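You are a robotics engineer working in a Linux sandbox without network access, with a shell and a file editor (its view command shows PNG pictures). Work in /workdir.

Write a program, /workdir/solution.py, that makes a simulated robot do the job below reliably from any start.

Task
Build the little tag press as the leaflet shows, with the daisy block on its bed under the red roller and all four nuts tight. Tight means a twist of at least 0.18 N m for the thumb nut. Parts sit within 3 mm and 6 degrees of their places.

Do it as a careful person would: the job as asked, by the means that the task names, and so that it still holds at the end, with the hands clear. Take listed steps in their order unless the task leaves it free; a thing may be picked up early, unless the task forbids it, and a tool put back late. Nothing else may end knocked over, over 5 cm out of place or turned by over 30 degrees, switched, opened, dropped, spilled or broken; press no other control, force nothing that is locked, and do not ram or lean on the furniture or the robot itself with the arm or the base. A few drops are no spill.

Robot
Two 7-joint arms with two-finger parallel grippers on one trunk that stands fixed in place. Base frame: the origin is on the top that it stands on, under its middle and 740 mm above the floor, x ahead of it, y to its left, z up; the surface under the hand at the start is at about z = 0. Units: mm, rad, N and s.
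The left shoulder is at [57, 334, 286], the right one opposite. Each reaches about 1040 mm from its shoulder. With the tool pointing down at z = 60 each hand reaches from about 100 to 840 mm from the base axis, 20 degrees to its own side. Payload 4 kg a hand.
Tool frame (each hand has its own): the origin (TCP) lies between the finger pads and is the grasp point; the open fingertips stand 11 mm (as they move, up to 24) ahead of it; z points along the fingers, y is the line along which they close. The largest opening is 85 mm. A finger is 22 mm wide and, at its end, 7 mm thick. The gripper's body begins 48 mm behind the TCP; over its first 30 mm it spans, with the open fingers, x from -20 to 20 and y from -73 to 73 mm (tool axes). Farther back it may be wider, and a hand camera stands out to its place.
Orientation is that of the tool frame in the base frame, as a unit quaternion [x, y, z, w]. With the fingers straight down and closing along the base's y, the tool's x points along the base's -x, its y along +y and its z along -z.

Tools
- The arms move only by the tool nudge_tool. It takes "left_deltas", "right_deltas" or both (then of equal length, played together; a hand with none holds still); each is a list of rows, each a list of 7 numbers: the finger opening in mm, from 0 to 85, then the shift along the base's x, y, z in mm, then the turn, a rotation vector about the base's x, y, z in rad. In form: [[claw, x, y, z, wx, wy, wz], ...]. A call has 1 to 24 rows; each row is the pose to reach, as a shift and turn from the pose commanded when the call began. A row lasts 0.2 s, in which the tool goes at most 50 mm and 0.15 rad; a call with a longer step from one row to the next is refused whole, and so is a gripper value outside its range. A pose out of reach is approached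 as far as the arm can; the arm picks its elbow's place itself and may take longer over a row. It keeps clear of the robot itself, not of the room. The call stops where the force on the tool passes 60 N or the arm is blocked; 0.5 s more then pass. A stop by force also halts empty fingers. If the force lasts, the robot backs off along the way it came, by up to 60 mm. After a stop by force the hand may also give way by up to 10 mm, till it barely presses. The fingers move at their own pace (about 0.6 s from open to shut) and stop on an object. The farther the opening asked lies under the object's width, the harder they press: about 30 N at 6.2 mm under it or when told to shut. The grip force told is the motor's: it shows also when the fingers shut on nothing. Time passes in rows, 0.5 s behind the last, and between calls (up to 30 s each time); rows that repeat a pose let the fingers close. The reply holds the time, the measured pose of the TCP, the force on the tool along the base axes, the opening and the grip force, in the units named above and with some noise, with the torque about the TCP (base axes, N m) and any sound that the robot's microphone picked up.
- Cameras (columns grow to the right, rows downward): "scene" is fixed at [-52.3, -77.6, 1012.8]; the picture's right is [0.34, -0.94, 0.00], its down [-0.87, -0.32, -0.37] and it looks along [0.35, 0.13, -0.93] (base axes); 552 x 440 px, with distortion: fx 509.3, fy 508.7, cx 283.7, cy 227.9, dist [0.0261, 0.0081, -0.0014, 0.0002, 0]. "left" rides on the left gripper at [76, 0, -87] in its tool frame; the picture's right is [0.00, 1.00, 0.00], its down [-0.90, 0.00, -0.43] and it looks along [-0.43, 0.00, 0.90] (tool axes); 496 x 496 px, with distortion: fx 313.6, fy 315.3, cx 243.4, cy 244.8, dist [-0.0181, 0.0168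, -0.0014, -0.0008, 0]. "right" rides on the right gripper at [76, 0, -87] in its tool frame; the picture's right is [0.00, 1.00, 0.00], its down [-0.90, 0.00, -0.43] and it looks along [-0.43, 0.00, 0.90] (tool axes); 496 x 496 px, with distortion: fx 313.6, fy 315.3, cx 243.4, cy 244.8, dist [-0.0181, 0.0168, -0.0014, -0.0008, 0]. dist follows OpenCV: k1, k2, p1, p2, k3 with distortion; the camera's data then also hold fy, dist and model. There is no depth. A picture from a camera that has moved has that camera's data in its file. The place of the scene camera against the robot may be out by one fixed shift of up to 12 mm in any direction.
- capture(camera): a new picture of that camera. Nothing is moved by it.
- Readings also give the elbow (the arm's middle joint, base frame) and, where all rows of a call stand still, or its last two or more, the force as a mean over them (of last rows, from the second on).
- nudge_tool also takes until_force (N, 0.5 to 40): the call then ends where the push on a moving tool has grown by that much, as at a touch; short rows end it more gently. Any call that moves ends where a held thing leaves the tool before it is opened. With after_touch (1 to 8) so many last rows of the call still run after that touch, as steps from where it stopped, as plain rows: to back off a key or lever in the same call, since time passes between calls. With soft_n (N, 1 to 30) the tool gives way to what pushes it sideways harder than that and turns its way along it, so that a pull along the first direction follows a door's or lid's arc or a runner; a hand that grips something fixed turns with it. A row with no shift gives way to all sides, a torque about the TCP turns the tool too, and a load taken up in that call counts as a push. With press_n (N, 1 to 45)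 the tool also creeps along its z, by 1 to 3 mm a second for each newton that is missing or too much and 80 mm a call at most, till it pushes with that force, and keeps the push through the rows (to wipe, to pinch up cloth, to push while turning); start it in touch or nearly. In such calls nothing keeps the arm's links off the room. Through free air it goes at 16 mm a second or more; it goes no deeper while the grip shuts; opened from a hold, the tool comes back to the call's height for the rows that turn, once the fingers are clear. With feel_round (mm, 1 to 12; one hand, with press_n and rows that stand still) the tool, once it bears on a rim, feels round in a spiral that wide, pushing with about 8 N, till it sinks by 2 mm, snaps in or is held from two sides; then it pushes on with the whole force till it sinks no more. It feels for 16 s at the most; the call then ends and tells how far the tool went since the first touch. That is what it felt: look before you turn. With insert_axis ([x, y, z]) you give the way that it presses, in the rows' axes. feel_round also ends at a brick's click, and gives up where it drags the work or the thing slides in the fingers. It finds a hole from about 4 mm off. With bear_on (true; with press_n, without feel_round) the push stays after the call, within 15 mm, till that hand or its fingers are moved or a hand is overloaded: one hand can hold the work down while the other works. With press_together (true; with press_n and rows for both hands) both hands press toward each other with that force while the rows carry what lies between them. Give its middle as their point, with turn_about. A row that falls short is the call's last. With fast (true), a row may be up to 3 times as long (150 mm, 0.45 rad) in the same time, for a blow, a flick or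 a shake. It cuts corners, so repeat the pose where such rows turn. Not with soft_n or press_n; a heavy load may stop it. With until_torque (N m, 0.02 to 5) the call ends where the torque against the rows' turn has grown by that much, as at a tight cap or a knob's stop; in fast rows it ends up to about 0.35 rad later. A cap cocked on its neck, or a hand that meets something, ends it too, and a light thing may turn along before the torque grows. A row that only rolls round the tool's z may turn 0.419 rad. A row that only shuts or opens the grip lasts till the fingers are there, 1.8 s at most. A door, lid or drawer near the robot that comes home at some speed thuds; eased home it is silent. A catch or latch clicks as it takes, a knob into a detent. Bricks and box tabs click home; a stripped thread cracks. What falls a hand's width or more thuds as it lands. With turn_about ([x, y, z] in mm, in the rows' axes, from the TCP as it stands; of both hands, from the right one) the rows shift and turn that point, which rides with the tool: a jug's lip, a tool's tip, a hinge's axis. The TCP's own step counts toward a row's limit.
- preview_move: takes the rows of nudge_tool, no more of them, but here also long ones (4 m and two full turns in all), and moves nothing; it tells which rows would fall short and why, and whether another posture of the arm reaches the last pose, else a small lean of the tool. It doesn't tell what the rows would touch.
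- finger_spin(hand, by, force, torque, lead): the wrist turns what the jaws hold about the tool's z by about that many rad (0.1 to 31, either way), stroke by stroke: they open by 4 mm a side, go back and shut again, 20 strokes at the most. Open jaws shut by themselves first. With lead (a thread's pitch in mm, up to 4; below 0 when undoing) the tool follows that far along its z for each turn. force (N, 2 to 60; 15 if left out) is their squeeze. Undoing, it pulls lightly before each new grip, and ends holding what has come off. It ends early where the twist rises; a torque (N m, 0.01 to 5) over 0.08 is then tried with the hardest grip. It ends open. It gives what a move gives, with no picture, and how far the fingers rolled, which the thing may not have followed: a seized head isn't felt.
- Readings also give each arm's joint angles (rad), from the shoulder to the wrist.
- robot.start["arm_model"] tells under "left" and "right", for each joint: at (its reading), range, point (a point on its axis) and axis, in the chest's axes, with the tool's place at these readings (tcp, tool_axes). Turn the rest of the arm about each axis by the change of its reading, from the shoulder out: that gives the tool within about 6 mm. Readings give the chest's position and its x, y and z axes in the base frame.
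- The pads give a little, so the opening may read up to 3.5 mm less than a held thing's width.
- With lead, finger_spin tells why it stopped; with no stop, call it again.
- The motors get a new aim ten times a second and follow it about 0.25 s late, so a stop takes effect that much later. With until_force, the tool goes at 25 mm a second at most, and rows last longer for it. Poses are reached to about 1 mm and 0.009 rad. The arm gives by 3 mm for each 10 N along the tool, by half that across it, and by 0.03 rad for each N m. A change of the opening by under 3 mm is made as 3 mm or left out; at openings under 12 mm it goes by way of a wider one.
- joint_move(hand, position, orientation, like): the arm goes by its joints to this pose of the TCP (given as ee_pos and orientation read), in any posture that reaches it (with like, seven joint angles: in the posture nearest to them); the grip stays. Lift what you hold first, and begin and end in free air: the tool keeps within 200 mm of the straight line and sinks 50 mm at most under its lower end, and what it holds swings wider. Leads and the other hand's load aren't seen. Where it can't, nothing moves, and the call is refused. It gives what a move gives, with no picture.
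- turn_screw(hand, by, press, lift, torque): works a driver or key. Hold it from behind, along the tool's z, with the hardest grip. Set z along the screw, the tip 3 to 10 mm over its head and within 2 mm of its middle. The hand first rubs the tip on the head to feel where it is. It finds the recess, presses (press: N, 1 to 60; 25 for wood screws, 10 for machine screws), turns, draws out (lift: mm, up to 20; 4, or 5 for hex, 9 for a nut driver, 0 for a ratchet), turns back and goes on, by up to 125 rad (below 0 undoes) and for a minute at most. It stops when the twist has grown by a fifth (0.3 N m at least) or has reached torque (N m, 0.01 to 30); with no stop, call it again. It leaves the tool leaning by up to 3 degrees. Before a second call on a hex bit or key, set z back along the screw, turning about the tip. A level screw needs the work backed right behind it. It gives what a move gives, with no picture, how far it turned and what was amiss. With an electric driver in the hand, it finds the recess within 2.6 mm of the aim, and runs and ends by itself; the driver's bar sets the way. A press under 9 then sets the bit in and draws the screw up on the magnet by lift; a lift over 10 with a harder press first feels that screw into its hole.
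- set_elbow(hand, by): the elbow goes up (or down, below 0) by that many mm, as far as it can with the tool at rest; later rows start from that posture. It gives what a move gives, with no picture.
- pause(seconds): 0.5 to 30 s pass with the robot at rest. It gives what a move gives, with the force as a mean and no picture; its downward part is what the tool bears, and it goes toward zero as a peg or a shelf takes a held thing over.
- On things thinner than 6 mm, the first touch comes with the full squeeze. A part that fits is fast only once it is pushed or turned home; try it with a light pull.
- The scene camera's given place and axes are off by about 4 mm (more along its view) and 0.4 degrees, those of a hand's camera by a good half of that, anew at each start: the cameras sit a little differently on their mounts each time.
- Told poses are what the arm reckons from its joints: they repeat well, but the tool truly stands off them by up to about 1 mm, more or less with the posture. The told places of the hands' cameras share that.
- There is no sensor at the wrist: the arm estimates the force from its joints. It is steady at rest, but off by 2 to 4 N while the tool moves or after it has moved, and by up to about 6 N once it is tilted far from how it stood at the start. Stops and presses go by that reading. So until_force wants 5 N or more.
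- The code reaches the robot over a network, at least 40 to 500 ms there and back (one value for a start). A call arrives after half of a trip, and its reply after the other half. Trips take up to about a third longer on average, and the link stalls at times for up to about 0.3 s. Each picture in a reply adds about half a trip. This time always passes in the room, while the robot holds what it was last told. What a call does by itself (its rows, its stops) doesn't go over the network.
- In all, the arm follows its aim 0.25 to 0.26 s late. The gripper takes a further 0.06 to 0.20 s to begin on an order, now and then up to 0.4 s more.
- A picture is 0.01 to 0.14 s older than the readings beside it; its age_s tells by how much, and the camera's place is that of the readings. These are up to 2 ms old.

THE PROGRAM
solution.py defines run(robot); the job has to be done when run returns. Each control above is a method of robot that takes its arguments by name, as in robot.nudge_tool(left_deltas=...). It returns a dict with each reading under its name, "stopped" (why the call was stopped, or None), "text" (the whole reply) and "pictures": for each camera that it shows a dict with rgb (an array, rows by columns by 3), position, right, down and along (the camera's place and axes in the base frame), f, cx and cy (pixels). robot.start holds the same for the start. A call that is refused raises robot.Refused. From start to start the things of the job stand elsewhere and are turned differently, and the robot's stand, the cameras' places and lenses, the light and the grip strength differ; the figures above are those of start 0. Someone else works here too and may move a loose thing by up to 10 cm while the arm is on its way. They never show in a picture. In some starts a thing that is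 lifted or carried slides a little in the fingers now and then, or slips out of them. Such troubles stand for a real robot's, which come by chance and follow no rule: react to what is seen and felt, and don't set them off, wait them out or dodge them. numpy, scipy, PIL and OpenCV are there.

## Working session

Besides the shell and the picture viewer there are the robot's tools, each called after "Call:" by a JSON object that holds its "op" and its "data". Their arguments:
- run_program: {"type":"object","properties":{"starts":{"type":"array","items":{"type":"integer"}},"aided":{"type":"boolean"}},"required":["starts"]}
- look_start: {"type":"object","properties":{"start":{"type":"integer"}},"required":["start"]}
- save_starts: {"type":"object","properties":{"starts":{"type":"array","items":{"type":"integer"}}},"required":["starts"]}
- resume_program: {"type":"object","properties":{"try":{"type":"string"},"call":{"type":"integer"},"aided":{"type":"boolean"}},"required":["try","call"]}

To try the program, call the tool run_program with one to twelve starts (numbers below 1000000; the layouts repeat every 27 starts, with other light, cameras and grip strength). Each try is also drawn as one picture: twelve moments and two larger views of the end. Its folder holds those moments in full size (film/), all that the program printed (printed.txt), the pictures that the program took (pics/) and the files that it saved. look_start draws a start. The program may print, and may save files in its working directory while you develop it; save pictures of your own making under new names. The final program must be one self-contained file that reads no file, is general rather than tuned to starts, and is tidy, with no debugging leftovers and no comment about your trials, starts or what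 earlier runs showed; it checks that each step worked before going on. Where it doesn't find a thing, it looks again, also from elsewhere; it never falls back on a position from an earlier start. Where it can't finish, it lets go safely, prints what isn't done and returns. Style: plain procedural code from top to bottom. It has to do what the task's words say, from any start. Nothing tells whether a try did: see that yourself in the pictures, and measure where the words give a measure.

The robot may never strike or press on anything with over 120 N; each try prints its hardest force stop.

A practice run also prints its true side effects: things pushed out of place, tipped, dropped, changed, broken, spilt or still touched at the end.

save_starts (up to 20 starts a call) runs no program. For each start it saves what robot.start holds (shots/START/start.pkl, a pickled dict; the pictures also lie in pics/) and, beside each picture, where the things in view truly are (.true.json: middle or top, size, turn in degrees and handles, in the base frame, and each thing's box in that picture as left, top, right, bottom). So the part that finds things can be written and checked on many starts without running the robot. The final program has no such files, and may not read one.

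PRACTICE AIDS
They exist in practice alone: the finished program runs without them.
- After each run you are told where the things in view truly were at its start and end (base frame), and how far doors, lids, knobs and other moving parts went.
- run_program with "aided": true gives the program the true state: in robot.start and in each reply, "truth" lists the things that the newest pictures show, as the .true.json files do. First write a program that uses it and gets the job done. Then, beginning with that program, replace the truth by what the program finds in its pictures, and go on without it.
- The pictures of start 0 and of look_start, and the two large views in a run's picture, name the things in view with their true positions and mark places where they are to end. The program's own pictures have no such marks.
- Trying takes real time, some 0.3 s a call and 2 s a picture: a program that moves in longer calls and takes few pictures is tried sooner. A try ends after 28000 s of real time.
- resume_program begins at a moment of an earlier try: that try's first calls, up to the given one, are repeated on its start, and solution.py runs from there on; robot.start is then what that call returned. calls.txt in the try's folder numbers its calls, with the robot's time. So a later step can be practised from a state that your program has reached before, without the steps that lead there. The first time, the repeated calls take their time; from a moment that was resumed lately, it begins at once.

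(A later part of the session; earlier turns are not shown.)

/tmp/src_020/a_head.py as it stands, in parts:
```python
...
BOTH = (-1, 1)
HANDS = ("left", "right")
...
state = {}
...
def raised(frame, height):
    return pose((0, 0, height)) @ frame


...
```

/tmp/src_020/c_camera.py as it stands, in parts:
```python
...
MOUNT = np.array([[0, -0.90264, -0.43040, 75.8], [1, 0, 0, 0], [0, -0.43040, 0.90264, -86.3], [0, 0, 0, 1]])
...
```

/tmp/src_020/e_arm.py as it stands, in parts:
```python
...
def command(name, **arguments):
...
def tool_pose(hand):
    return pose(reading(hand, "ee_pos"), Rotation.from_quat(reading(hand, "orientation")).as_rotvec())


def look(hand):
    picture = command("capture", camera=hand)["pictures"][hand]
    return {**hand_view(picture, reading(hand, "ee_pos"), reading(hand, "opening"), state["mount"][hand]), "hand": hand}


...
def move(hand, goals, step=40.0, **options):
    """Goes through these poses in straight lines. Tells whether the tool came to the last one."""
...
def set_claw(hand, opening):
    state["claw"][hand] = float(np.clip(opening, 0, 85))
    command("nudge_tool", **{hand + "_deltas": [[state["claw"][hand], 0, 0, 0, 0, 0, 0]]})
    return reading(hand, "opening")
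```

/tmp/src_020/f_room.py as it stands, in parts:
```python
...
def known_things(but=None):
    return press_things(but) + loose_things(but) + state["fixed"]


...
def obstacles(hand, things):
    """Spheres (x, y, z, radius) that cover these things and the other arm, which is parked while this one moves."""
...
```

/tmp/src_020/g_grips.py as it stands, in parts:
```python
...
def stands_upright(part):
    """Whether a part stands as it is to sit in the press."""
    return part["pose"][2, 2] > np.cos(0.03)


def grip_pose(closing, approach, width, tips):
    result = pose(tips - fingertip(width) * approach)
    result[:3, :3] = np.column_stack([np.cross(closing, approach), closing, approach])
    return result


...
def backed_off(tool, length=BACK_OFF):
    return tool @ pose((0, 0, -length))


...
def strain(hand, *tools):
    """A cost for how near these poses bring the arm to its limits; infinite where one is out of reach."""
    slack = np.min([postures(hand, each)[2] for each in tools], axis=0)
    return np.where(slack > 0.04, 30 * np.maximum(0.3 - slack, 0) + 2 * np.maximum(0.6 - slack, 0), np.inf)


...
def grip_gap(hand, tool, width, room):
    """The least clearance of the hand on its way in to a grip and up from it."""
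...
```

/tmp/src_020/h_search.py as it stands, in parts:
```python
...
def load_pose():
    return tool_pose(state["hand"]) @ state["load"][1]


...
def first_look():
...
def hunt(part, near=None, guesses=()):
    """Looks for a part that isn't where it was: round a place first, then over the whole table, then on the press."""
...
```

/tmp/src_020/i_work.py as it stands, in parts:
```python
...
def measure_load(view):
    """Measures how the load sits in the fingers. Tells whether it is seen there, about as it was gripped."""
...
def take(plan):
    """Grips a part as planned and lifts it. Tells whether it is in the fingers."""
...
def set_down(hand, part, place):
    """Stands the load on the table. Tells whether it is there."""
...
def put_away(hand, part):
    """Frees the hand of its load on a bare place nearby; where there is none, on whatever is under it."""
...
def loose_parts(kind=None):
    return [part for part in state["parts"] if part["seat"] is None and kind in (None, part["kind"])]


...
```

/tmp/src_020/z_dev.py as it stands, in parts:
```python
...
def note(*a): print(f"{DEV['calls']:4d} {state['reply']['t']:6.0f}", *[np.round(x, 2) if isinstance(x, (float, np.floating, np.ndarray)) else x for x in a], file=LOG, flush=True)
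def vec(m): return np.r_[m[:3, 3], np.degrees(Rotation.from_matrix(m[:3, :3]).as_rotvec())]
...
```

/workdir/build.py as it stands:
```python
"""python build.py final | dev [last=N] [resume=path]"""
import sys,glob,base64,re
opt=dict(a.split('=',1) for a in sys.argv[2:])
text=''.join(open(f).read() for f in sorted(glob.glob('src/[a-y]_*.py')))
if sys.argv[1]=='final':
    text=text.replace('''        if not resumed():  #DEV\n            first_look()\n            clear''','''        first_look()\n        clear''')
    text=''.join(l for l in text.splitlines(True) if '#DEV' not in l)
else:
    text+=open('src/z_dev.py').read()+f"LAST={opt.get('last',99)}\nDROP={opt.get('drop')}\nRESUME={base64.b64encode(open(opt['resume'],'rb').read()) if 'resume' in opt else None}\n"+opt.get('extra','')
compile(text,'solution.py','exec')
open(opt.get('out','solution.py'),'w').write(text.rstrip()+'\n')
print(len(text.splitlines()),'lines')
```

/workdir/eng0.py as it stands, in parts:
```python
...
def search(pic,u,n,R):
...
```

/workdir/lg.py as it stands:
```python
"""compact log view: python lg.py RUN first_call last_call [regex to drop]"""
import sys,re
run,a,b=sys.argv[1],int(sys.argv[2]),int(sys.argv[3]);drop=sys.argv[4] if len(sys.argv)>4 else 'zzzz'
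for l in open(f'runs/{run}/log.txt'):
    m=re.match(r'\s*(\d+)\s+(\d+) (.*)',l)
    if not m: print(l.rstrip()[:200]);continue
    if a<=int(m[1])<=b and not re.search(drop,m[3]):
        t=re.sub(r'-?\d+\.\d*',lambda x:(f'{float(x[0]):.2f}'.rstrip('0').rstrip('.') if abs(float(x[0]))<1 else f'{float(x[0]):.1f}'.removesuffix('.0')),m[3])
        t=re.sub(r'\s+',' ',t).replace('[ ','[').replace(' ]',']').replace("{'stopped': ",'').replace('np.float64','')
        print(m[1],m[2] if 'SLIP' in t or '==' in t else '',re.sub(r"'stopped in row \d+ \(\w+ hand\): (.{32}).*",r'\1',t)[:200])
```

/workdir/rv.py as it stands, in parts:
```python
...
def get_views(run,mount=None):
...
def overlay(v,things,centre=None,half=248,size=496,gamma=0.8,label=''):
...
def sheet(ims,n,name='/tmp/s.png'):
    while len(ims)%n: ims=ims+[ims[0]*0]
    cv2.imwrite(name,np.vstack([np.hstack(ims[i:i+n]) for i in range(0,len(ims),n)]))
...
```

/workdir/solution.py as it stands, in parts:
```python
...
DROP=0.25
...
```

```bash
cd /workdir; cat > gs.py <<'E'
import glob,re,sys,collections,numpy as np
from scipy.spatial.transform import Rotation as R
T=collections.defaultdict(lambda:[0,0,0])
for f in sorted(sum((glob.glob(f'runs/{p}_*/log.txt') for p in sys.argv[1:]),[])):
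    L=open(f).read().split('== plan ')[1:]
    for b in L:
        kind=b.split()[0];m=re.search(r'gripped (\S+)',b)
        if not m or 'TEST DROP' in b: continue
        arr=re.findall(r'\[([^\]]*)\]',b.split('\n')[0]);fr,g=[np.array(a.split(),float) for a in arr[:2]]
        z=(R.from_rotvec(np.radians(fr[3:]))*R.from_rotvec(np.radians(g[3:]))).as_matrix()[2,2]
        key=(kind,round(float(m[1])/4)*4,'tilt' if z>-0.9 else '')
        slip='SLIPPED' in b.split('######')[0];slid='SLID' in b.split('######')[0]
        T[key][0]+=1;T[key][1]+=slip;T[key][2]+=slid and not slip
        if slip: print(f[5:-8],key,g[:3].round(),end=' | ')
print()
for k in sorted(T): print(k,T[k])
E
python gs.py 015 016 017 020; grep -c "out of reach" runs/017_*/log.txt runs/020_*/log.txt | grep -v ":0"
```

```text
015_start1 ('bed', 56, 'tilt') [13.  0. 24.] | 015_start12 ('frame', 72, '') [ 0.  0. 90.] | 015_start12 ('bed', 56, '') [ 0.  0. 30.] | 015_start15 ('frame', 16, 'tilt') [34.  0. 95.] | 015_start20 ('frame', 72, '') [ 0.  0. 90.] | 015_start20 ('frame', 72, '') [ 0.  0. 90.] | 015_start20 ('bearing', 24, '') [ 0.  0. 59.] | 015_start23 ('daisy', 48, '') [ 0.  0. 26.] | 015_start23 ('nut', 24, '') [ 0.  0. 28.] | 015_start23 ('nut', 28, '') [ 0.  0. 28.] | 015_start3 ('bearing', 20, '') [ 0.  0. 59.] | 015_start9 ('bearing', 24, '') [ 0.  0. 59.] | 016_start23 ('bed', 56, '') [66.  0. 21.] | 016_start6 ('frame', 76, '') [ 0.  0. 90.] | 017_start7 ('bearing', 24, '') [ 0.  0. 59.] | 017_start7 ('nut', 24, '') [ 0.  0. 27.] | 020_start0 ('bearing', 24, '') [ 0.  0. 59.] | 020_start15 ('frame', 16, 'tilt') [34.  0. 95.] | 020_start18 ('bearing', 24, '') [ 0.  0. 59.] | 020_start18 ('nut', 24, '') [ -2.  -3. -11.] | 020_start18 ('nut', 24, '') [ 0.  0. 27.] | 020_start21 ('frame', 16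, '') [-37.   0.  90.] | 020_start3 ('frame', 16, 'tilt') [-35.   0.  93.] | 020_start3 ('frame', 72, '') [  0. -10.  62.] | 020_start3 ('bar', 16, '') [ 0.  0. 26.] | 020_start3 ('bed', 56, '') [ 0.  0. 30.] | 
('bar', 16, '') [56, 1, 9]
('bar', 72, '') [2, 0, 1]
('bar', 72, 'tilt') [1, 0, 0]
('bearing', 20, '') [10, 1, 4]
('bearing', 24, '') [61, 5, 10]
('bearing', 24, 'tilt') [3, 0, 1]
('bearing', 28, '') [1, 0, 0]
('bearing', 28, 'tilt') [2, 0, 1]
('bearing', 32, '') [6, 0, 0]
('bearing', 32, 'tilt') [3, 0, 0]
('bed', 56, '') [45, 3, 5]
('bed', 56, 'tilt') [2, 1, 1]
('daisy', 36, '') [1, 0, 0]
('daisy', 40, '') [6, 0, 2]
('daisy', 40, 'tilt') [2, 0, 0]
('daisy', 48, '') [31, 1, 5]
('daisy', 48, 'tilt') [3, 0, 1]
('daisy', 52, '') [2, 0, 0]
('frame', 16, '') [3, 1, 0]
('frame', 16, 'tilt') [3, 3, 0]
('frame', 72, '') [71, 4, 11]
('frame', 72, 'tilt') [15, 0, 3]
('frame', 76, '') [15, 1, 3]
('nut', 24, '') [114, 4, 15]
('nut', 24, 'tilt') [2, 0, 1]
('nut', 28, '') [3, 1, 1]
('pressure', 20, '') [8, 0, 5]
('pressure', 24, '') [68, 0, 37]
('pressure', 24, 'tilt') [1, 0, 0]
('pressure', 32, '') [6, 0, 1]
('pressure', 32, 'tilt') [1, 0, 0]
('rubber', 32, '') [32, 0, 19]
('rubber', 32, 'tilt') [5, 0, 0]
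('steel', 28, '') [58, 0, 5]
('steel', 28, 'tilt') [2, 0, 1]
('steel', 32, 'tilt') [1, 0, 0]
runs/017_start10/log.txt:2
runs/017_start21/log.txt:1
runs/017_start26/log.txt:4
runs/020_start18/log.txt:18
runs/020_start25/log.txt:1
runs/020_start3/log.txt:51
```

```bash
cd /workdir; export OMP_NUM_THREADS=1 OPENBLAS_NUM_THREADS=1; cat > x1.txt <<'E'

def _run(robot):
    state.update(robot=robot, start=robot.start, reply=robot.start, hand="left", load=None, parts=[], fixed=[],
                 claw={hand: 85.0 for hand in HANDS}, mount={hand: MOUNT for hand in HANDS})
    first_look()
    for point, angle, depth in (((24,0,85),45,10),((24,0,70),45,10),((24,0,62),0,5),((24,0,85),0,10),((24,0,76),35,14),((24,0,85),45,10),((24,0,70),45,10)):
        best = []
        for part in loose_parts('frame'):
            if part['pose'] is None or not stands_upright(part): continue
            for s, a, hand in itertools.product(BOTH, BOTH, HANDS):
                approach = np.array([-s*np.sin(np.radians(angle)), 0, -np.cos(np.radians(angle))])
                g = grip_pose(a*Y, approach, 16, np.multiply(point, (s,1,1)) + depth*approach)
                T = part['pose'] @ g
                c = strain(hand, T, backed_off(T), raised(T, 60))[0]
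                if np.isfinite(c) and (gap := grip_gap(hand, T, 16, obstacles(hand, known_things(part)))) > 3:
                    best.append((c - 0.2*gap, len(best), dict(part=part, hand=hand, grip=g, width=16, **{'from': part['pose']})))
        if not best: note('VARIANT none', point, angle); continue
        plan = min(best)[2]; hand = plan['hand']; part = plan['part']
        note('VARIANT', point, angle, depth, hand, vec(plan['from']))
        try:
            if take(plan):
                place = plan['from']
                measure_load(look(hand)); command('pause', seconds=5); measure_load(look(hand))
                T = tool_pose(hand); move(hand, [raised(T, 60), T]); measure_load(look(hand))
                if not set_down(hand, part, place): put_away(hand, part)
        except Slipped:
            near, state['load'] = load_pose()[:3, 3], None
            note('SLIPPED'); set_claw(hand, 30); move(hand, [backed_off(tool_pose(hand), 50)], step=5, until_force=15); hunt(part, near)
E
python build.py dev "extra=$(cat x1.txt)"
```

```text
2117 lines
```

Call:
{"op": "run_program", "data": {"starts": [21,5]}}

```text
start 21: the program ran to its end; ended at 292 s after 159 calls; force stops 0; side effects: none; picture: runs/021_start21/film.png
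truly, at the start (base frame, mm): tag press base middle [263.0, -169.0, 69.0], turned -48.0 degrees; side frame middle [51.0, -97.0, 50.0], turned -163.0 degrees; bearing block middle [302.0, 235.0, 25.0], turned -136.0 degrees; pressure block middle [393.0, -73.0, 9.0], turned 58.0 degrees; bridge bar middle [156.0, -259.0, 5.0], turned -158.0 degrees; side frame middle [615.0, -468.0, 50.0], turned -39.0 degrees; bearing block middle [432.0, -169.0, 25.0], turned -130.0 degrees; pressure block middle [99.0, -136.0, 9.0], turned 50.0 degrees; bridge bar middle [645.0, -189.0, 5.0], turned -165.0 degrees; steel roller middle [145.0, 128.0, 21.0], turned -40.0 degrees; rubber roller middle [94.0, 172.0, 22.0], turned -40.0 degrees; press bed middle [493.0, -327.0, 7.0], turned -26.0 degrees; daisy relief block middle [291.0, -369.0, 9.0], turned 97.0 degrees; thumb nut middle [321.0, -437.0, 8.0], turned 125.0 degrees; thumb nut middle [349.0, -322.0, 8.0], turned -95.0 degrees; thumb nut middle [414.0, -222.0, 8.0], turned 159.0 degrees
truly, at the end (base frame, mm): tag press base middle [263.0, -169.0, 69.0], turned -48.0 degrees; side frame middle [51.0, -97.0, 50.0], turned -163.0 degrees; bearing block middle [302.0, 235.0, 25.0], turned -136.0 degrees; pressure block middle [393.0, -73.0, 9.0], turned 58.0 degrees; bridge bar middle [156.0, -259.0, 5.0], turned -158.0 degrees; side frame middle [614.0, -470.0, 50.0], turned -40.0 degrees; bearing block middle [432.0, -169.0, 25.0], turned -130.0 degrees; pressure block middle [99.0, -136.0, 9.0], turned 50.0 degrees; bridge bar middle [645.0, -189.0, 5.0], turned -165.0 degrees; steel roller middle [145.0, 128.0, 21.0], turned -40.0 degrees; rubber roller middle [94.0, 172.0, 22.0], turned -40.0 degrees; press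 bed middle [493.0, -327.0, 7.0], turned -26.0 degrees; daisy relief block middle [291.0, -369.0, 9.0], turned 97.0 degrees; thumb nut middle [321.0, -437.0, 8.0], turned 125.0 degrees; thumb nut middle [349.0, -322.0, 8.0], turned -95.0 degrees; thumb nut middle [414.0, -222.0, 8.0], turned 159.0 degrees

start 5: the program ran to its end; ended at 190 s after 83 calls; force stops 0; side effects: none; picture: runs/021_start5/film.png
truly, at the start (base frame, mm): tag press base middle [264.0, 83.0, 69.0], turned 88.0 degrees; side frame middle [111.0, 142.0, 50.0], turned 157.0 degrees; bearing block middle [443.0, 237.0, 25.0], turned 113.0 degrees; pressure block middle [212.0, 230.0, 9.0], turned -170.0 degrees; bridge bar middle [453.0, 30.0, 5.0], turned -103.0 degrees; side frame middle [225.0, -383.0, 50.0], turned 135.0 degrees; bearing block middle [138.0, 50.0, 25.0], turned -91.0 degrees; pressure block middle [370.0, 249.0, 9.0], turned -103.0 degrees; bridge bar middle [112.0, -164.0, 5.0], turned -28.0 degrees; steel roller middle [363.0, 360.0, 21.0], turned -67.0 degrees; rubber roller middle [336.0, 422.0, 22.0], turned -67.0 degrees; press bed middle [380.0, -298.0, 7.0], turned -171.0 degrees; daisy relief block middle [367.0, -68.0, 9.0], turned -169.0 degrees; thumb nut middle [466.0, -185.0, 8.0], turned -172.0 degrees; thumb nut middle [249.0, -176.0, 8.0], turned -29.0 degrees; thumb nut middle [120.0, -65.0, 8.0], turned 63.0 degrees
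truly, at the end (base frame, mm): tag press base middle [264.0, 83.0, 69.0], turned 88.0 degrees; side frame middle [112.0, 144.0, 50.0], turned 157.0 degrees; bearing block middle [443.0, 237.0, 25.0], turned 113.0 degrees; pressure block middle [212.0, 230.0, 9.0], turned -170.0 degrees; bridge bar middle [453.0, 30.0, 5.0], turned -103.0 degrees; side frame middle [225.0, -383.0, 50.0], turned 135.0 degrees; bearing block middle [138.0, 50.0, 25.0], turned -91.0 degrees; pressure block middle [370.0, 249.0, 9.0], turned -103.0 degrees; bridge bar middle [112.0, -164.0, 5.0], turned -28.0 degrees; steel roller middle [363.0, 360.0, 21.0], turned -67.0 degrees; rubber roller middle [336.0, 422.0, 22.0], turned -67.0 degrees; press bed middle [380.0, -298.0, 7.0], turned -171.0 degrees; daisy relief block middle [367.0, -68.0, 9.0], turned -169.0 degrees; thumb nut middle [466.0, -185.0, 8.0], turned -172.0 degrees; thumb nut middle [249.0, -176.0, 8.0], turned -29.0 degrees; thumb nut middle [120.0, -65.0, 8.0], turned 63.0 degrees
```

```bash
cd /workdir; for s in 21 5; do python lg.py 021_start$s 26 400 'way|elbow|confirm|TRUTH|gripped|at grip|gauge|set down|move ends' | cut -c1-125; done
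```

```text
26  press [0.13 1.2 -0.12 -0 -0 0.03] 0.84
26  VARIANT (24, 0, 85) 45 10 right [613.2 -470 -0 0 0 140.5]
36  load frame [0.07 -0 0 0.04 0.02 0.03] 0.9 [-0.04 -0 0.02 -0 0.04 -0] 0.92 
38  load frame [0.01 0.01 0 0 -0.01 -0.01] 0.9 [-0.05 0 0.03 0 0.04 -0] 0.93 
40  load frame [0.01 0.01 0 0.01 -0.01 -0] 0.9 [-0.01 -0 0.08 0 0 0] 0.89 
42  load frame [0 -0.04 0 0.03 -0.01 0.1] 0.91 [-0.03 -0.01 -0 -0 0.02 0.01] 0.95 
47  VARIANT (24, 0, 70) 45 10 right [613.2 -470 -0 0 0 140.5]
54  load frame [0.2 -0.03 0 0.07 0.11 0.15] 0.94 [-0.76 0.02 0.52 0.01 0.82 -0.01] 0.94 
56  load frame [-0.05 0.01 -0 0.03 0.06 0.03] 0.93 [-0.85 0.03 0.52 0.01 0.92 -0.02] 0.93 
58  load frame [-0.05 0.01 0 -0 0.06 -0.02] 0.93 [-0.78 0.02 0.5 0 0.84 -0.03] 0.92 
60  load frame [0.22 -0.03 0.01 0.03 -0.15 0.11] 0.89 [-1.8 -0.01 0.64 -0.01 1.7 0.01] 0.8 
65  VARIANT (24, 0, 62) 0 5 right [613.2 -470 -0 0 0 140.5]
74  load frame [-0.02 0.02 0 -0.13 -0 -0.82] 0.92 [-0.11 -0 0.12 -0 0.05 -0] 0.92 
76  load frame [-0 0.12 0 0.08 0.02 -0.23] 0.9 [-0.11 -0.02 0.11 -0.01 0.05 0.01] 0.9 
78  load frame [-0.03 0.03 0 0.02 0.03 -0.06] 0.9 [-0.14 -0 0.15 -0 0.07 -0.01] 0.9 
80  load frame [0 -0.02 0 0.01 0 0.06] 0.92 [-0.16 -0 0.17 0 0.06 -0] 0.91 
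85  VARIANT (24, 0, 85) 0 10 right [613.2 -470 -0 0 0 140.5]
92  load frame [-0 -0.05 -0 -0.07 0.04 -0.27] 0.88 [0.33 0.15 -0.41 0.1 -0.1 -0.07] 0.89 
94  load frame [0.03 0.01 0 -0 0 -0.06] 0.89 [0.33 0.15 -0.38 0.1 -0.12 -0.05] 0.9 
96  load frame [-0.02 0.02 -0 0.02 0.01 -0.05] 0.88 [0.3 0.13 -0.37 0.09 -0.11 -0.04] 0.9 
98  load frame [0.01 0.04 -0 0.04 0.01 -0.05] 0.88 [0.3 0.12 -0.33 0.08 -0.11 -0.04] 0.9 
103  VARIANT (24, 0, 76) 35 14 right [613.2 -470 -0 0 0 140.5]
111  load frame [0.04 0.02 0 0.05 0.02 0.03] 0.8 [-0.64 -0 1.6 -0.01 0.43 -0.04] 0.93 SLID
113  load frame [0.02 0.02 0 0.02 0.04 -0.02] 0.91 [-0.12 0 0.11 -0 0.06 -0] 0.93 
116  load frame [-0.01 0.01 0 0 0.01 -0.02] 0.93 [-0.11 0 0.12 0 0.05 0] 0.93 
118  load frame [-0.02 -0.03 0.01 0.04 -0.01 0.16] 0.93 [-0.21 -0.01 0.23 0 0.06 0.01] 0.94 
123  VARIANT (24, 0, 85) 45 10 right [613.2 -470 -0 0 0 140.5]
130  load frame [0.02 -0.05 -0 0.06 0.05 0.16] 0.96 [0.17 -0.01 -0.18 -0 -0.01 0.02] 0.95 
132  load frame [0 0.01 -0 0.02 0 0.01] 0.96 [0.15 -0.01 -0.17 -0 -0.01 0.01] 0.95 
134  load frame [0 -0.01 -0.01 -0 0 0.01] 0.96 [0.16 -0.01 -0.18 -0 -0.01 0.01] 0.94 
136  load frame [-0.01 0.02 -0 0.04 0 0.02] 0.96 [0.18 -0.01 -0.19 0 -0.02 0.02] 0.97 
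141  VARIANT (24, 0, 70) 45 10 right [613.2 -470 -0 0 0 140.5]
148  load frame [0.07 -0.03 -0 0.14 0.02 0.18] 1 [0.18 0 -0.16 0 -0.17 -0] 1 
150  load frame [0 0.01 -0 0.03 0.01 0.03] 1 [0.21 -0 -0.19 0 -0.19 0.01] 0.99 
152  load frame [0 -0 -0 -0.01 -0 -0.01] 1 [0.29 0 -0.25 0.01 -0.28 0.01] 0.99 
154  load frame [0.03 -0.02 -0 0.02 -0.02 0.09] 1 [0.24 -0.01 -0.19 -0 -0.23 0.01] 1 
159  end
36  load frame [-0.05 -0.02 0 -0.15 -0.13 0.08] 0.92 [-0.04 0 0.01 -0.01 -0.08 0] 0.88 
38  load frame [-0.03 -0.01 0 -0.01 -0.07 0.02] 0.87 [-0.02 -0 -0.02 -0 -0.06 0] 0.87 
40  load frame [-0 -0 0 0 0.01 0.01] 0.87 [-0 0 0.02 0 0.01 0] 0.9 
42  load frame [0.01 -0 0 0.03 -0 -0.01] 0.9 [0.01 0 -0.01 0.01 0.02 -0.01] 0.93 
47  VARIANT (24, 0, 85) 0 10 right [112.5 143.3 -0 0 0 156.7]
54  load frame [-0.03 -0.05 0 -0.1 -0.01 0.14] 0.89 [-0.04 -0 0.08 0.01 0.01 -0] 0.9 
56  load frame [0 -0.01 0 -0.02 -0.02 0.02] 0.89 [-0.02 -0 0.06 -0 0 0] 0.89 
58  load frame [-0 0 0 -0 0 -0.02] 0.89 [-0.03 -0 0.08 -0 0.01 -0] 0.89 
60  load frame [0.01 0.01 0 0.01 0 -0.01] 0.89 [-0.05 -0.01 0.1 -0 0.01 0] 0.9 
65  VARIANT (24, 0, 76) 35 14 right [112.5 143.3 -0 0 0 156.7]
72  load frame [0 0.01 0 0.1 0.03 0.09] 0.96 [-0.07 -0 0.04 -0 0.05 -0.01] 0.96 
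74  load frame [-0 -0 -0 0.01 0.03 -0.01] 0.97 [-0.01 -0 -0 -0 0.02 0] 0.96 
76  load frame [-0.01 -0.01 -0 0 0.01 0.03] 0.95 [0.01 0 -0.01 0 -0 -0] 0.96 
78  load frame [0.01 -0 -0 -0.05 0.01 -0.08] 0.96 [0.11 0 -0.08 0 -0.07 0] 0.96 
83  VARIANT none (24, 0, 85) 45
83  VARIANT none (24, 0, 70) 45
83  end
```

```bash
cd /workdir; for s in 18 20; do python lg.py 020_start$s 24 900 'way|elbow|press \[|gauge|hover|at grip|gripped|load |confirm|heard|down \[|hunt|in seat|SOUND|move ends the force' | cut -c1-128 | awk '/####/{h=$0;n=0;next} /== plan/&&n==0{p=$0;n=1;next} /TRUTH/&&n==1{t=$0;next} {if(h){print h;print p;h=""};n=2;print}' | sed -E 's/^([0-9]+ +identify[^)]*\)).*/\1/; s/left hand out of reach, approached as far as the arm can//; s/right hand out of reach, approached as far as the arm can//' > /tmp/l$s.txt; wc -l /tmp/l$s.txt; done; grep -v "TRUTH\|by the joints" /tmp/l18.txt | head -80; grep "TRUTH bed" /tmp/l18.txt /tmp/l20.txt
```

```text
153 /tmp/l18.txt
105 /tmp/l20.txt
25  ######## step 1 frame cpu 18
25 99 == plan frame left 0.42 [489.7 321.3 -0 0 0 38.6] [0 0 89.7 127.3 127.3 0] False
46  move ends the force on the tool changed by
51  ######## step 2 frame cpu 20
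51 144 == plan frame right 42 [193.5 -450.4 -0 0 0 70] [0 -2.7 65.8 -107.3 107.3 33.8] [470 -500 0 0 0 150]
68 176 == plan frame right 0 [470 -500 0 0 0 150] [0 0 89.7 127.3 -127.3 0] False
85  move ends the force on the tool changed by
90  ######## step 3 steel cpu 26
90 209 == plan steel right 12.3 [331 312.8 21 -0 0 166.9] [0 0 13.1 180 0 0] False
99  TEST DROP [88.4 90.5 127.1 -0.16 0.11 106.3]
115  identify steel 64 [(-104, 0.32, [492, 93, 103, 7, -7, 91])
122  identify steel 68 [(191, 0.79, [345, 97, 26, -8, -20, -41])
122 272 == plan steel right 53.3 [345.3 96.5 26.1 16.3 -28.4 -35.9] [-7.2 0 19.8 0 160 0] [190 280 14.7 0 0 150]
138 310 == plan steel right 0.21 [190 280 14.7 0 0 150] [0 0 13.1 0 180 0] False
155  move ends the force on the tool changed by
182  ######## step 5 daisy cpu 55
182 374 == plan daisy right 0.14 [530.1 -281 -0 0 -0 99.5] [0 0 26.4 127.3 -127.3 0] False
198  move ends the force on the tool changed by
203  ######## step 6 bearing cpu 56
203 404 == plan bearing right 0.22 [368.3 137.3 -0 0 0 94.2] [0 0 59.5 180 0 0] False
210 418 SLIPPED [368.4 136.9 30.4] the held thing left the tool; th
224  identify bearing 68 [(246, 0.86, [369, 143, 0, -0, -0, 85])
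224 444 == plan bearing right 0.22 [369.4 143.5 0 -0 -0 84.7] [0 0 59.5 180 0 0] False
241  move ends the force on the tool changed by
246  ######## step 7 bearing cpu 69
246 482 == plan bearing left 1.7 [197.7 -252.1 -0 0 0 1.9] [0 0 59.5 180 0 0] False
256  TEST DROP [-8.5 32.6 168.5 0.1 0.19 -1.8]
257 507 SLIPPED [278.5 4.3 168.5] None}
273  identify bearing 70 [(55, 0.6, [360, -29, 72, -89, -10, 11])
273 536 == plan bearing left 90.2 [359.9 -28.6 71.9 -89.2 -10 11.5] [0 -18 28 -69.3 69.3 69.3] [328.1 -167.4 11 -52.4 90.7 -90.7
277  bad grip 42.8
289  identify bearing 70 [(146, 0.81, [350, 15, 72, 90, 9, 10])
289 574 == slide bearing left [350.4 14.6 71.7 89.7 8.9 9.6] [356 -12.6 106.7 -109.6 142.8 0] [64.7 26.8 0]
292  move ends the force on the tool changed by
293  move ends None} [-0.6 0.33 18.4 -0 0 -0]
293  slid [-42.9 -55.4 16.8 0.02 0.16 0.11] [0 0.7 0.7]
307  identify bearing 76 [(252, 0.92, [421, 20, 11, 89, 13, 13])
307 624 == slide bearing left [420.8 20.1 11 89.3 13.4 13.4] [429 -6.5 46 -166.3 68.9 0] [0 35 0]
310  move ends the force on the tool changed by
311  slid [-22.1 -23.8 -0.2 -0.17 0.19 0.28] [0.8 -2 7]
324  identify bearing 70 [(244, 0.9, [422, 54, 11, 89, 13, 13])
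324 680 == slide bearing right [421.8 54 11 89.3 13.2 13.2] [429.9 27.3 46 155.9 90 -0] [-26.8 64.7 0]
329  move ends the force on the tool changed by
330  slid [43.8 -54.9 -0.5 0.1 0.06 -0.1] [0 -2.8 6.7]
343  identify bearing 70 [(244, 0.88, [396, 119, 11, 89, 13, 13])
343 739 == slide bearing right [396.4 118.9 11 89.3 13.1 13.1] [404.3 92.3 46 0 180 0] [-26.8 64.7 0]
347  move ends the force on the tool changed by
348  slid [25.6 64.9 -0.3 -0.11 -0.23 0.34] [0.9 -4.1 8.1]
364  identify bearing 72 [(215, 0.82, [371, 183, 11, -18, 118, -118])
364 798 == plan bearing right 46.5 [370.9 183.5 11 -18 117.9 -117.9] [0 -17.2 40 -94.2 94.2 49] [370 160 0 -0 -0 -90]
379 832 == plan bearing right 0 [370 160 0 -0 -0 -90] [0 0 59.5 0 180 0] False
398  move ends the force on the tool changed by
431  ######## step 9 pressure cpu 179
431 916 == plan pressure right 1.7 [160.5 142.3 -0 -0 0 136.5] [0 0 34 180 0 0] False
442  TEST DROP [68.2 63.6 149.9 -0.46 0.21 33.4]
457  identify pressure 38 [(134, 0.81, [286, 204, 15, -80, -61, -80])
457 972 == plan pressure right 9.1 [289.7 -427.6 -0 0 0 143.3] [0 0 34 180 0 0] False
475  move ends the force on the tool changed by
489  ######## step 10 pressure cpu 190
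489 1020 == plan pressure left 64.4 [286.3 203.8 15 -80.3 -61.4 -80.3] [17.3 0 27.3 -0 -135 -0] [370 -180 0 0 0 180]
505 1051 == plan pressure left 0.14 [370 -180 0 0 0 180] [0 0 34 180 0 0] False
507  move ends None, '': 'row 5 (row 5: joint 7 at its end (1 is at the 
508  move ends None, '': 'row 1 (row 1: joint 7 at its end (1 is at the 
508 1058 == plan pressure left 0.14 [370 -180 0 0 0 180] [0 0 34 0 180 0] False
528  move ends the force on the tool changed by
555  ######## step 12 bar cpu 198
555 1123 == plan bar right 1.5 [266.9 199.4 -0 0 0 107] [0 0 25.8 180 0 0] False
577  move ends the force on the tool changed by
582  ######## step 13 nut cpu 200
582 1167 == plan nut right 0.1 [466.8 -373.5 -0 -0 0 0] [0 0 27.2 127.3 -127.3 0] False
598  move ends the force on the tool changed by
603  ######## step 14 nut cpu 202
603 1196 == plan nut right 0.84 [381.6 -423.6 -0 -0 0 -0] [0 0 27.2 127.3 -127.3 0] False
620  move ends the force on the tool changed by
625  ######## step 15 nut cpu 204
625 1224 == plan nut left 1.5 [98 -193.8 -0 0 -0 -0] [0 0 27.2 173.9 46.6 -0] False
636  TEST DROP [-91.5 -77.1 68.3 -0.07 -0.27 -11.3]
637 1250 SLIPPED [252.8 -130.6 68.4] None}
649  move ends None, '': 'row 3 (row 3: joint 6, 7 at its end (1 is at t
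650  move ends None, '': 'row 2 (row 2: joint 6, 7 at its end (1 is at t
/tmp/l18.txt:296   TRUTH bed (294, -24, 59) -154 [160, 56, 14]
/tmp/l20.txt:604   TRUTH bed (353, 67, 59) -105 [160, 56, 14]
/tmp/l20.txt:623   TRUTH bed (357, 81, 59) -105 [160, 56, 14]
```

```bash
cd /workdir; grep -v "by the joints\|move ends the force" /tmp/l20.txt | tail -32 | cut -c1-120; python rv.py 020_start20 $(grep identify runs/020_start20/log.txt | tail -1 | awk '{print $1}')z 2>&1 | tail -3; sed -n 59,80p rv.py
```

```text
453 822 == plan bar right 1.5 [187.5 137.4 -0 -0 -0 -5.6] [0 0 25.8 180 0 0] False
477   TRUTH bar (305, 76, 122) 75 [74, 16, 10]
477  ######## step 13 nut cpu 110
477 860 == plan nut right 0.11 [416.9 -130.2 0 -0 -0 0] [0 0 27.2 155.9 -90 0] False
486  TEST DROP [-49.9 -3.3 134.2 -0.53 -0.22 -23.3]
487 877 SLIPPED [345.6 14.3 134.3] None}
491   TRUTH nut (345, 15, 70) 103 [26, 26, 15]
499  identify nut 40 [(-1, 0.5, [351, 12, 80, 75, -135, -47])
514  identify nut 48 [(-13, 0.46, [348, 9, 79, 38, -156, -58])
522  identify nut 56 [(11, 0.54, [350, 23, 67, 66, -21, -32])
531  identify nut 64 [(17, 0.56, [337, 13, 67, 41, 50, 92])
531 972 == plan nut right 0.42 [169 15.3 -0 -0 -0 -0] [0 0 27.2 127.3 127.3 0] False
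552   TRUTH nut (312, 103, 140) -3 [26, 26, 15]
552  ######## step 14 nut cpu 144
552 1006 == plan nut right 7.7 [289.2 -458.2 -0 -0 -0 0] [0 0 27.2 127.3 -127.3 0] False
575   TRUTH nut (395, 25, 140) -91 [26, 26, 15]
575  ######## step 15 nut cpu 146
575 1040 == plan nut right 8.2 [306.1 -406.2 -0 -0 -0 -0] [0 0 27.2 127.3 -127.3 0] False
596  ######## step 16 nut cpu 148
596 1067 == plan nut right 59.6 [336.8 12.7 67.2 40.6 50 92.4] [-9.9 17.2 23.9 121 -69.9 63] [350 -200 0 0 0 180]
600  bad grip 0
604   TRUTH bed (353, 67, 59) -105 [160, 56, 14]
604   TRUTH nut (328, 34, 70) 142 [26, 26, 15]
612  identify nut 42 [(87, 0.96, [328, 34, 61, 2, -0, -1])
612 1098 == plan nut left 68.9 [328.2 33.8 60.9 2 -0.02 -1.2] [0 -19.2 29.2 -100.8 100.8 41.8] [310 220 0 0 0 120]
619  bad grip 0
623   TRUTH bed (357, 81, 59) -105 [160, 56, 14]
623   TRUTH daisy (357, 81, 71) -106 [50, 38, 18]
623   TRUTH nut (331, 50, 70) 146 [26, 26, 15]
633  identify nut 10 [(-54, (0.08)
642  identify nut 50 [(18, 0.6, [324, 40, 65, 27, 105, 116])
644  end
    run=sys.argv[1];V=get_views(run);R=records(run);ims=[]
    for c in sys.argv[2:]:
        z=c.endswith('z');c=int(c.rstrip('z'));th=[t for r in R if r['tag']!='view' and r['call']==c for t in r['things']]
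        cen=apply(th[0][1],MODELS[th[0][0]]['middle']) if z else None
        ims.append(overlay(V[c],th,cen,110 if z else 248))
    sheet(ims,min(3,len(ims)))
```

```bash
cd /workdir; export OMP_NUM_THREADS=1; cat > t3.py <<'E'
from rv import *
run='020_start20';V=get_views(run)
cs=[c for c in V if 488<=c<=499 or 597<=c<=600 or 613<=c<=619 or c>636];print(cs)
sheet([overlay(V[c],[],(340,25,70),120,330) for c in cs[:12]],4)
E
python t3.py; python lg.py 020_start20 596 619 'way|elbow' | cut -c1-150
```

```text
[491, 493, 495, 497, 499, 598, 617, 640, 642]
596  press [0.01 -0.23 -0.13 -0 -0 -0.13] 0.67
596  in seat nut [0.1 0.17 5.7 -2.2 1.5 -0] 0.89
596  ######## step 16 nut cpu 148
596 1067 == plan nut right 59.6 [336.8 12.7 67.2 40.6 50 92.4] [-9.9 17.2 23.9 121 -69.9 63] [350 -200 0 0 0 180]
598  confirm nut [0.32 -0.53 0.81 0 3.8 2.5] 0.57 0.87
599  at grip [0.15 0.12 -0.67 -0.64 -0.37 -0.28] [2 -0.1 1.9]
600  bad grip 0
604   TRUTH bed (353, 67, 59) -105 [160, 56, 14]
604   TRUTH nut (328, 34, 70) 142 [26, 26, 15]
606  hunt nut 300 [] [[329.6, 33.2, 76]]
612  press [0.44 0.74 -0.62 0 -0 0.11] 0.57
612  identify nut 42 [(87, 0.96, [328, 34, 61, 2, -0, -1]), (86, 0.96, [328, 34, 61, 2, -0, -17]), (84, 0.95, [328, 34, 61, 2, -0, -4])]
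612 1098 == plan nut left 68.9 [328.2 33.8 60.9 2 -0.02 -1.2] [0 -19.2 29.2 -100.8 100.8 41.8] [310 220 0 0 0 120]
617  confirm nut [0 1.8 -0.06 -0 -0.08 -2.3] 0.81 0.43
618  at grip [-0.17 -0.23 0.79 -0.01 -0.25 0.34] [1 -4.5 0.2]
619  bad grip 0
```

View /tmp/s.png

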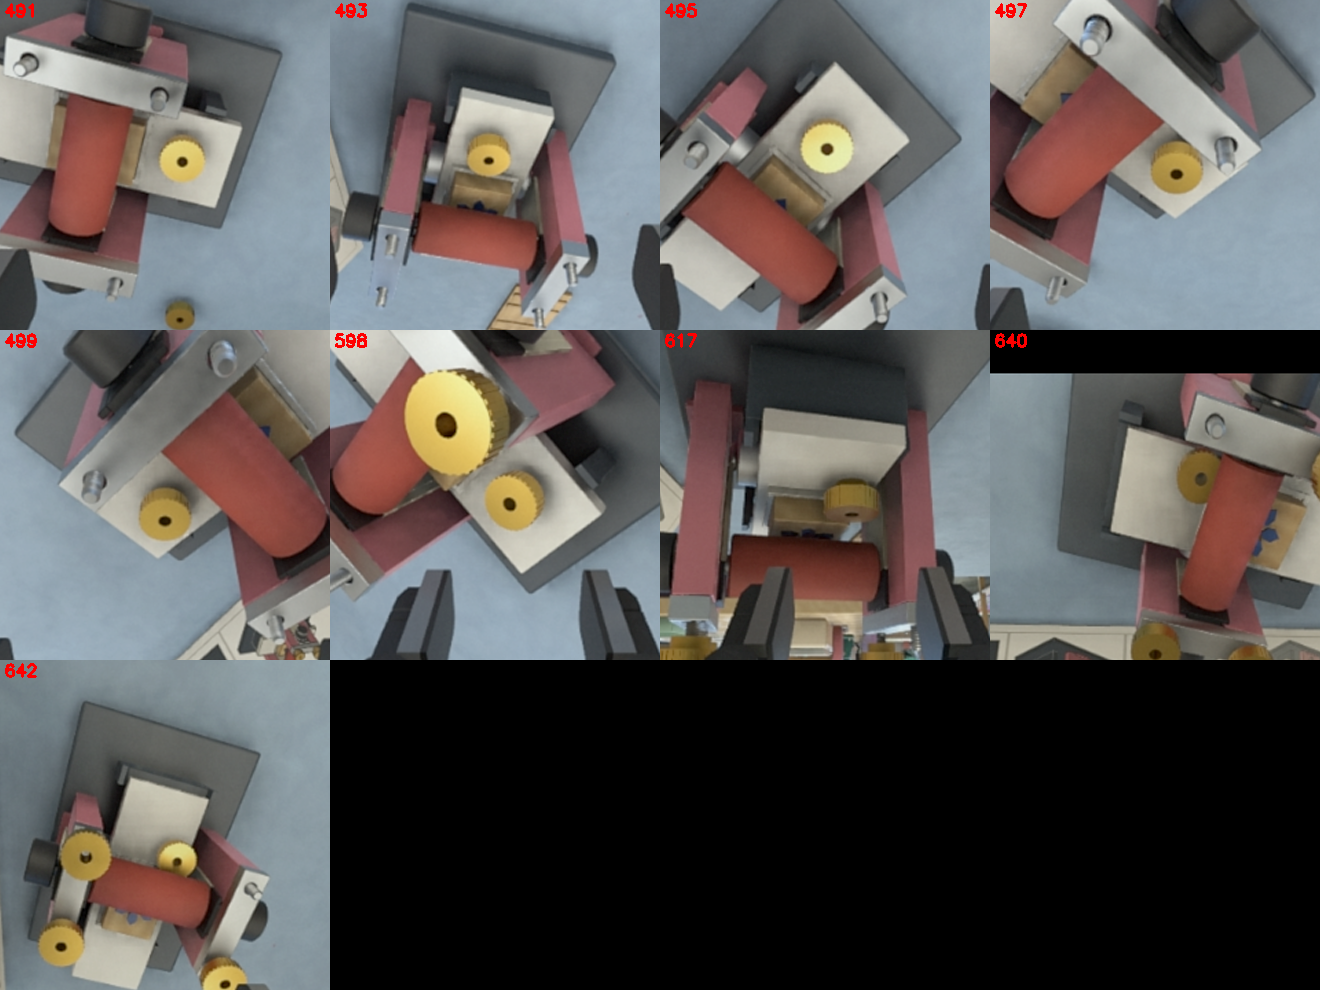

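```bash
cd /workdir; export OMP_NUM_THREADS=1; sed -n '505,509p' runs/020_start18/calls.txt | cut -c1-300; python lg.py 020_start18 496 511 'load|TRUTH|gauge|confirm' | cut -c1-260; grep -h "out of reach" runs/017_*/log.txt | cut -c1-220
```

```text
505 1051.4 s nudge_tool
506 1054.8 s nudge_tool
507 1056.8 s nudge_tool
508 1057.8 s nudge_tool
509 1061.2 s nudge_tool
497  way left 27 118
502  set down [-0.68 0.3 2.3 0.17 0.33 -0.06]
505 1051 == plan pressure left 0.14 [370 -180 0 0 0 180] [0 0 34 180 0 0] False
505  way left 20 104
507  move ends None, 'left hand out of reach, approached as far as the arm can': 'row 5 (row 5: joint 7 at its end (1 is at the shoulder); short by 2 mm and 0.12 rad)'} [19.8 4.6 -1.4 9.2 -10.7 -54.7]
507  by the joints
507  way left 15 410
508  move ends None, 'left hand out of reach, approached as far as the arm can': 'row 1 (row 1: joint 7 at its end (1 is at the shoulder); short by 30 mm and 0.09 rad)'} [13.1 -15 304.6 14.8 -5.9 -0.44]
508 1058 == plan pressure left 0.14 [370 -180 0 0 0 180] [0 0 34 0 180 0] False
508  way left 13 105.4
510  elbow up 174.5 [-125.1 -31.2 166] [-0.01 0.22 -0.31 0 0 -0] 2.9
 118    294 move ends {'stopped': None, 'left hand out of reach, approached as far as the arm can': "row 1 (row 1: the arm would meet the robot's body; short by 5.0 mm and 0.0 rad)"} [  2.22   1.19 -70.31  -0.12  -0.22  
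 120    295 move ends {'stopped': None, 'left hand out of reach, approached as far as the arm can': 'row 2 (row 2: the arm would meet the other arm; short by 11.0 mm and 0.0 rad)'} [ 0.24  0.12 53.4  -0.23  0.12  0.  ]
  31    130 move ends {'stopped': None, 'left hand out of reach, approached as far as the arm can': "row 6 (row 6: the arm would meet the robot's body; short by 4.0 mm and 0.0 rad)"} [  0.22  -0.46 -45.65   0.11   0.28  
  51    176 move ends {'stopped': None, 'left hand out of reach, approached as far as the arm can': "row 13 (row 13: the arm would meet the robot's body; short by 8.0 mm and 0.052 rad)"} [ 5.21 -4.99 -1.3   0.11 -0.01  3
  54    181 move ends {'stopped': None, 'left hand out of reach, approached as far as the arm can': 'row 4 (row 4: the arm would meet the other arm; short by 22.0 mm and 0.0 rad)'} [   0.07    0.02 -139.     -0.01   -0.2
  56    192 move ends {'stopped': None, 'left hand out of reach, approached as far as the arm can': "row 13 (row 13: the arm would meet the robot's body; short by 7.0 mm and 0.052 rad)"} [ 1.7   6.84 -0.2  -0.21  0.35 -2
  59    198 move ends {'stopped': None, 'left hand out of reach, approached as far as the arm can': 'row 4 (row 4: the arm would meet the other arm; short by 22.0 mm and 0.0 rad)'} [  -0.15    0.19 -138.9    -0.23    0.0
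```

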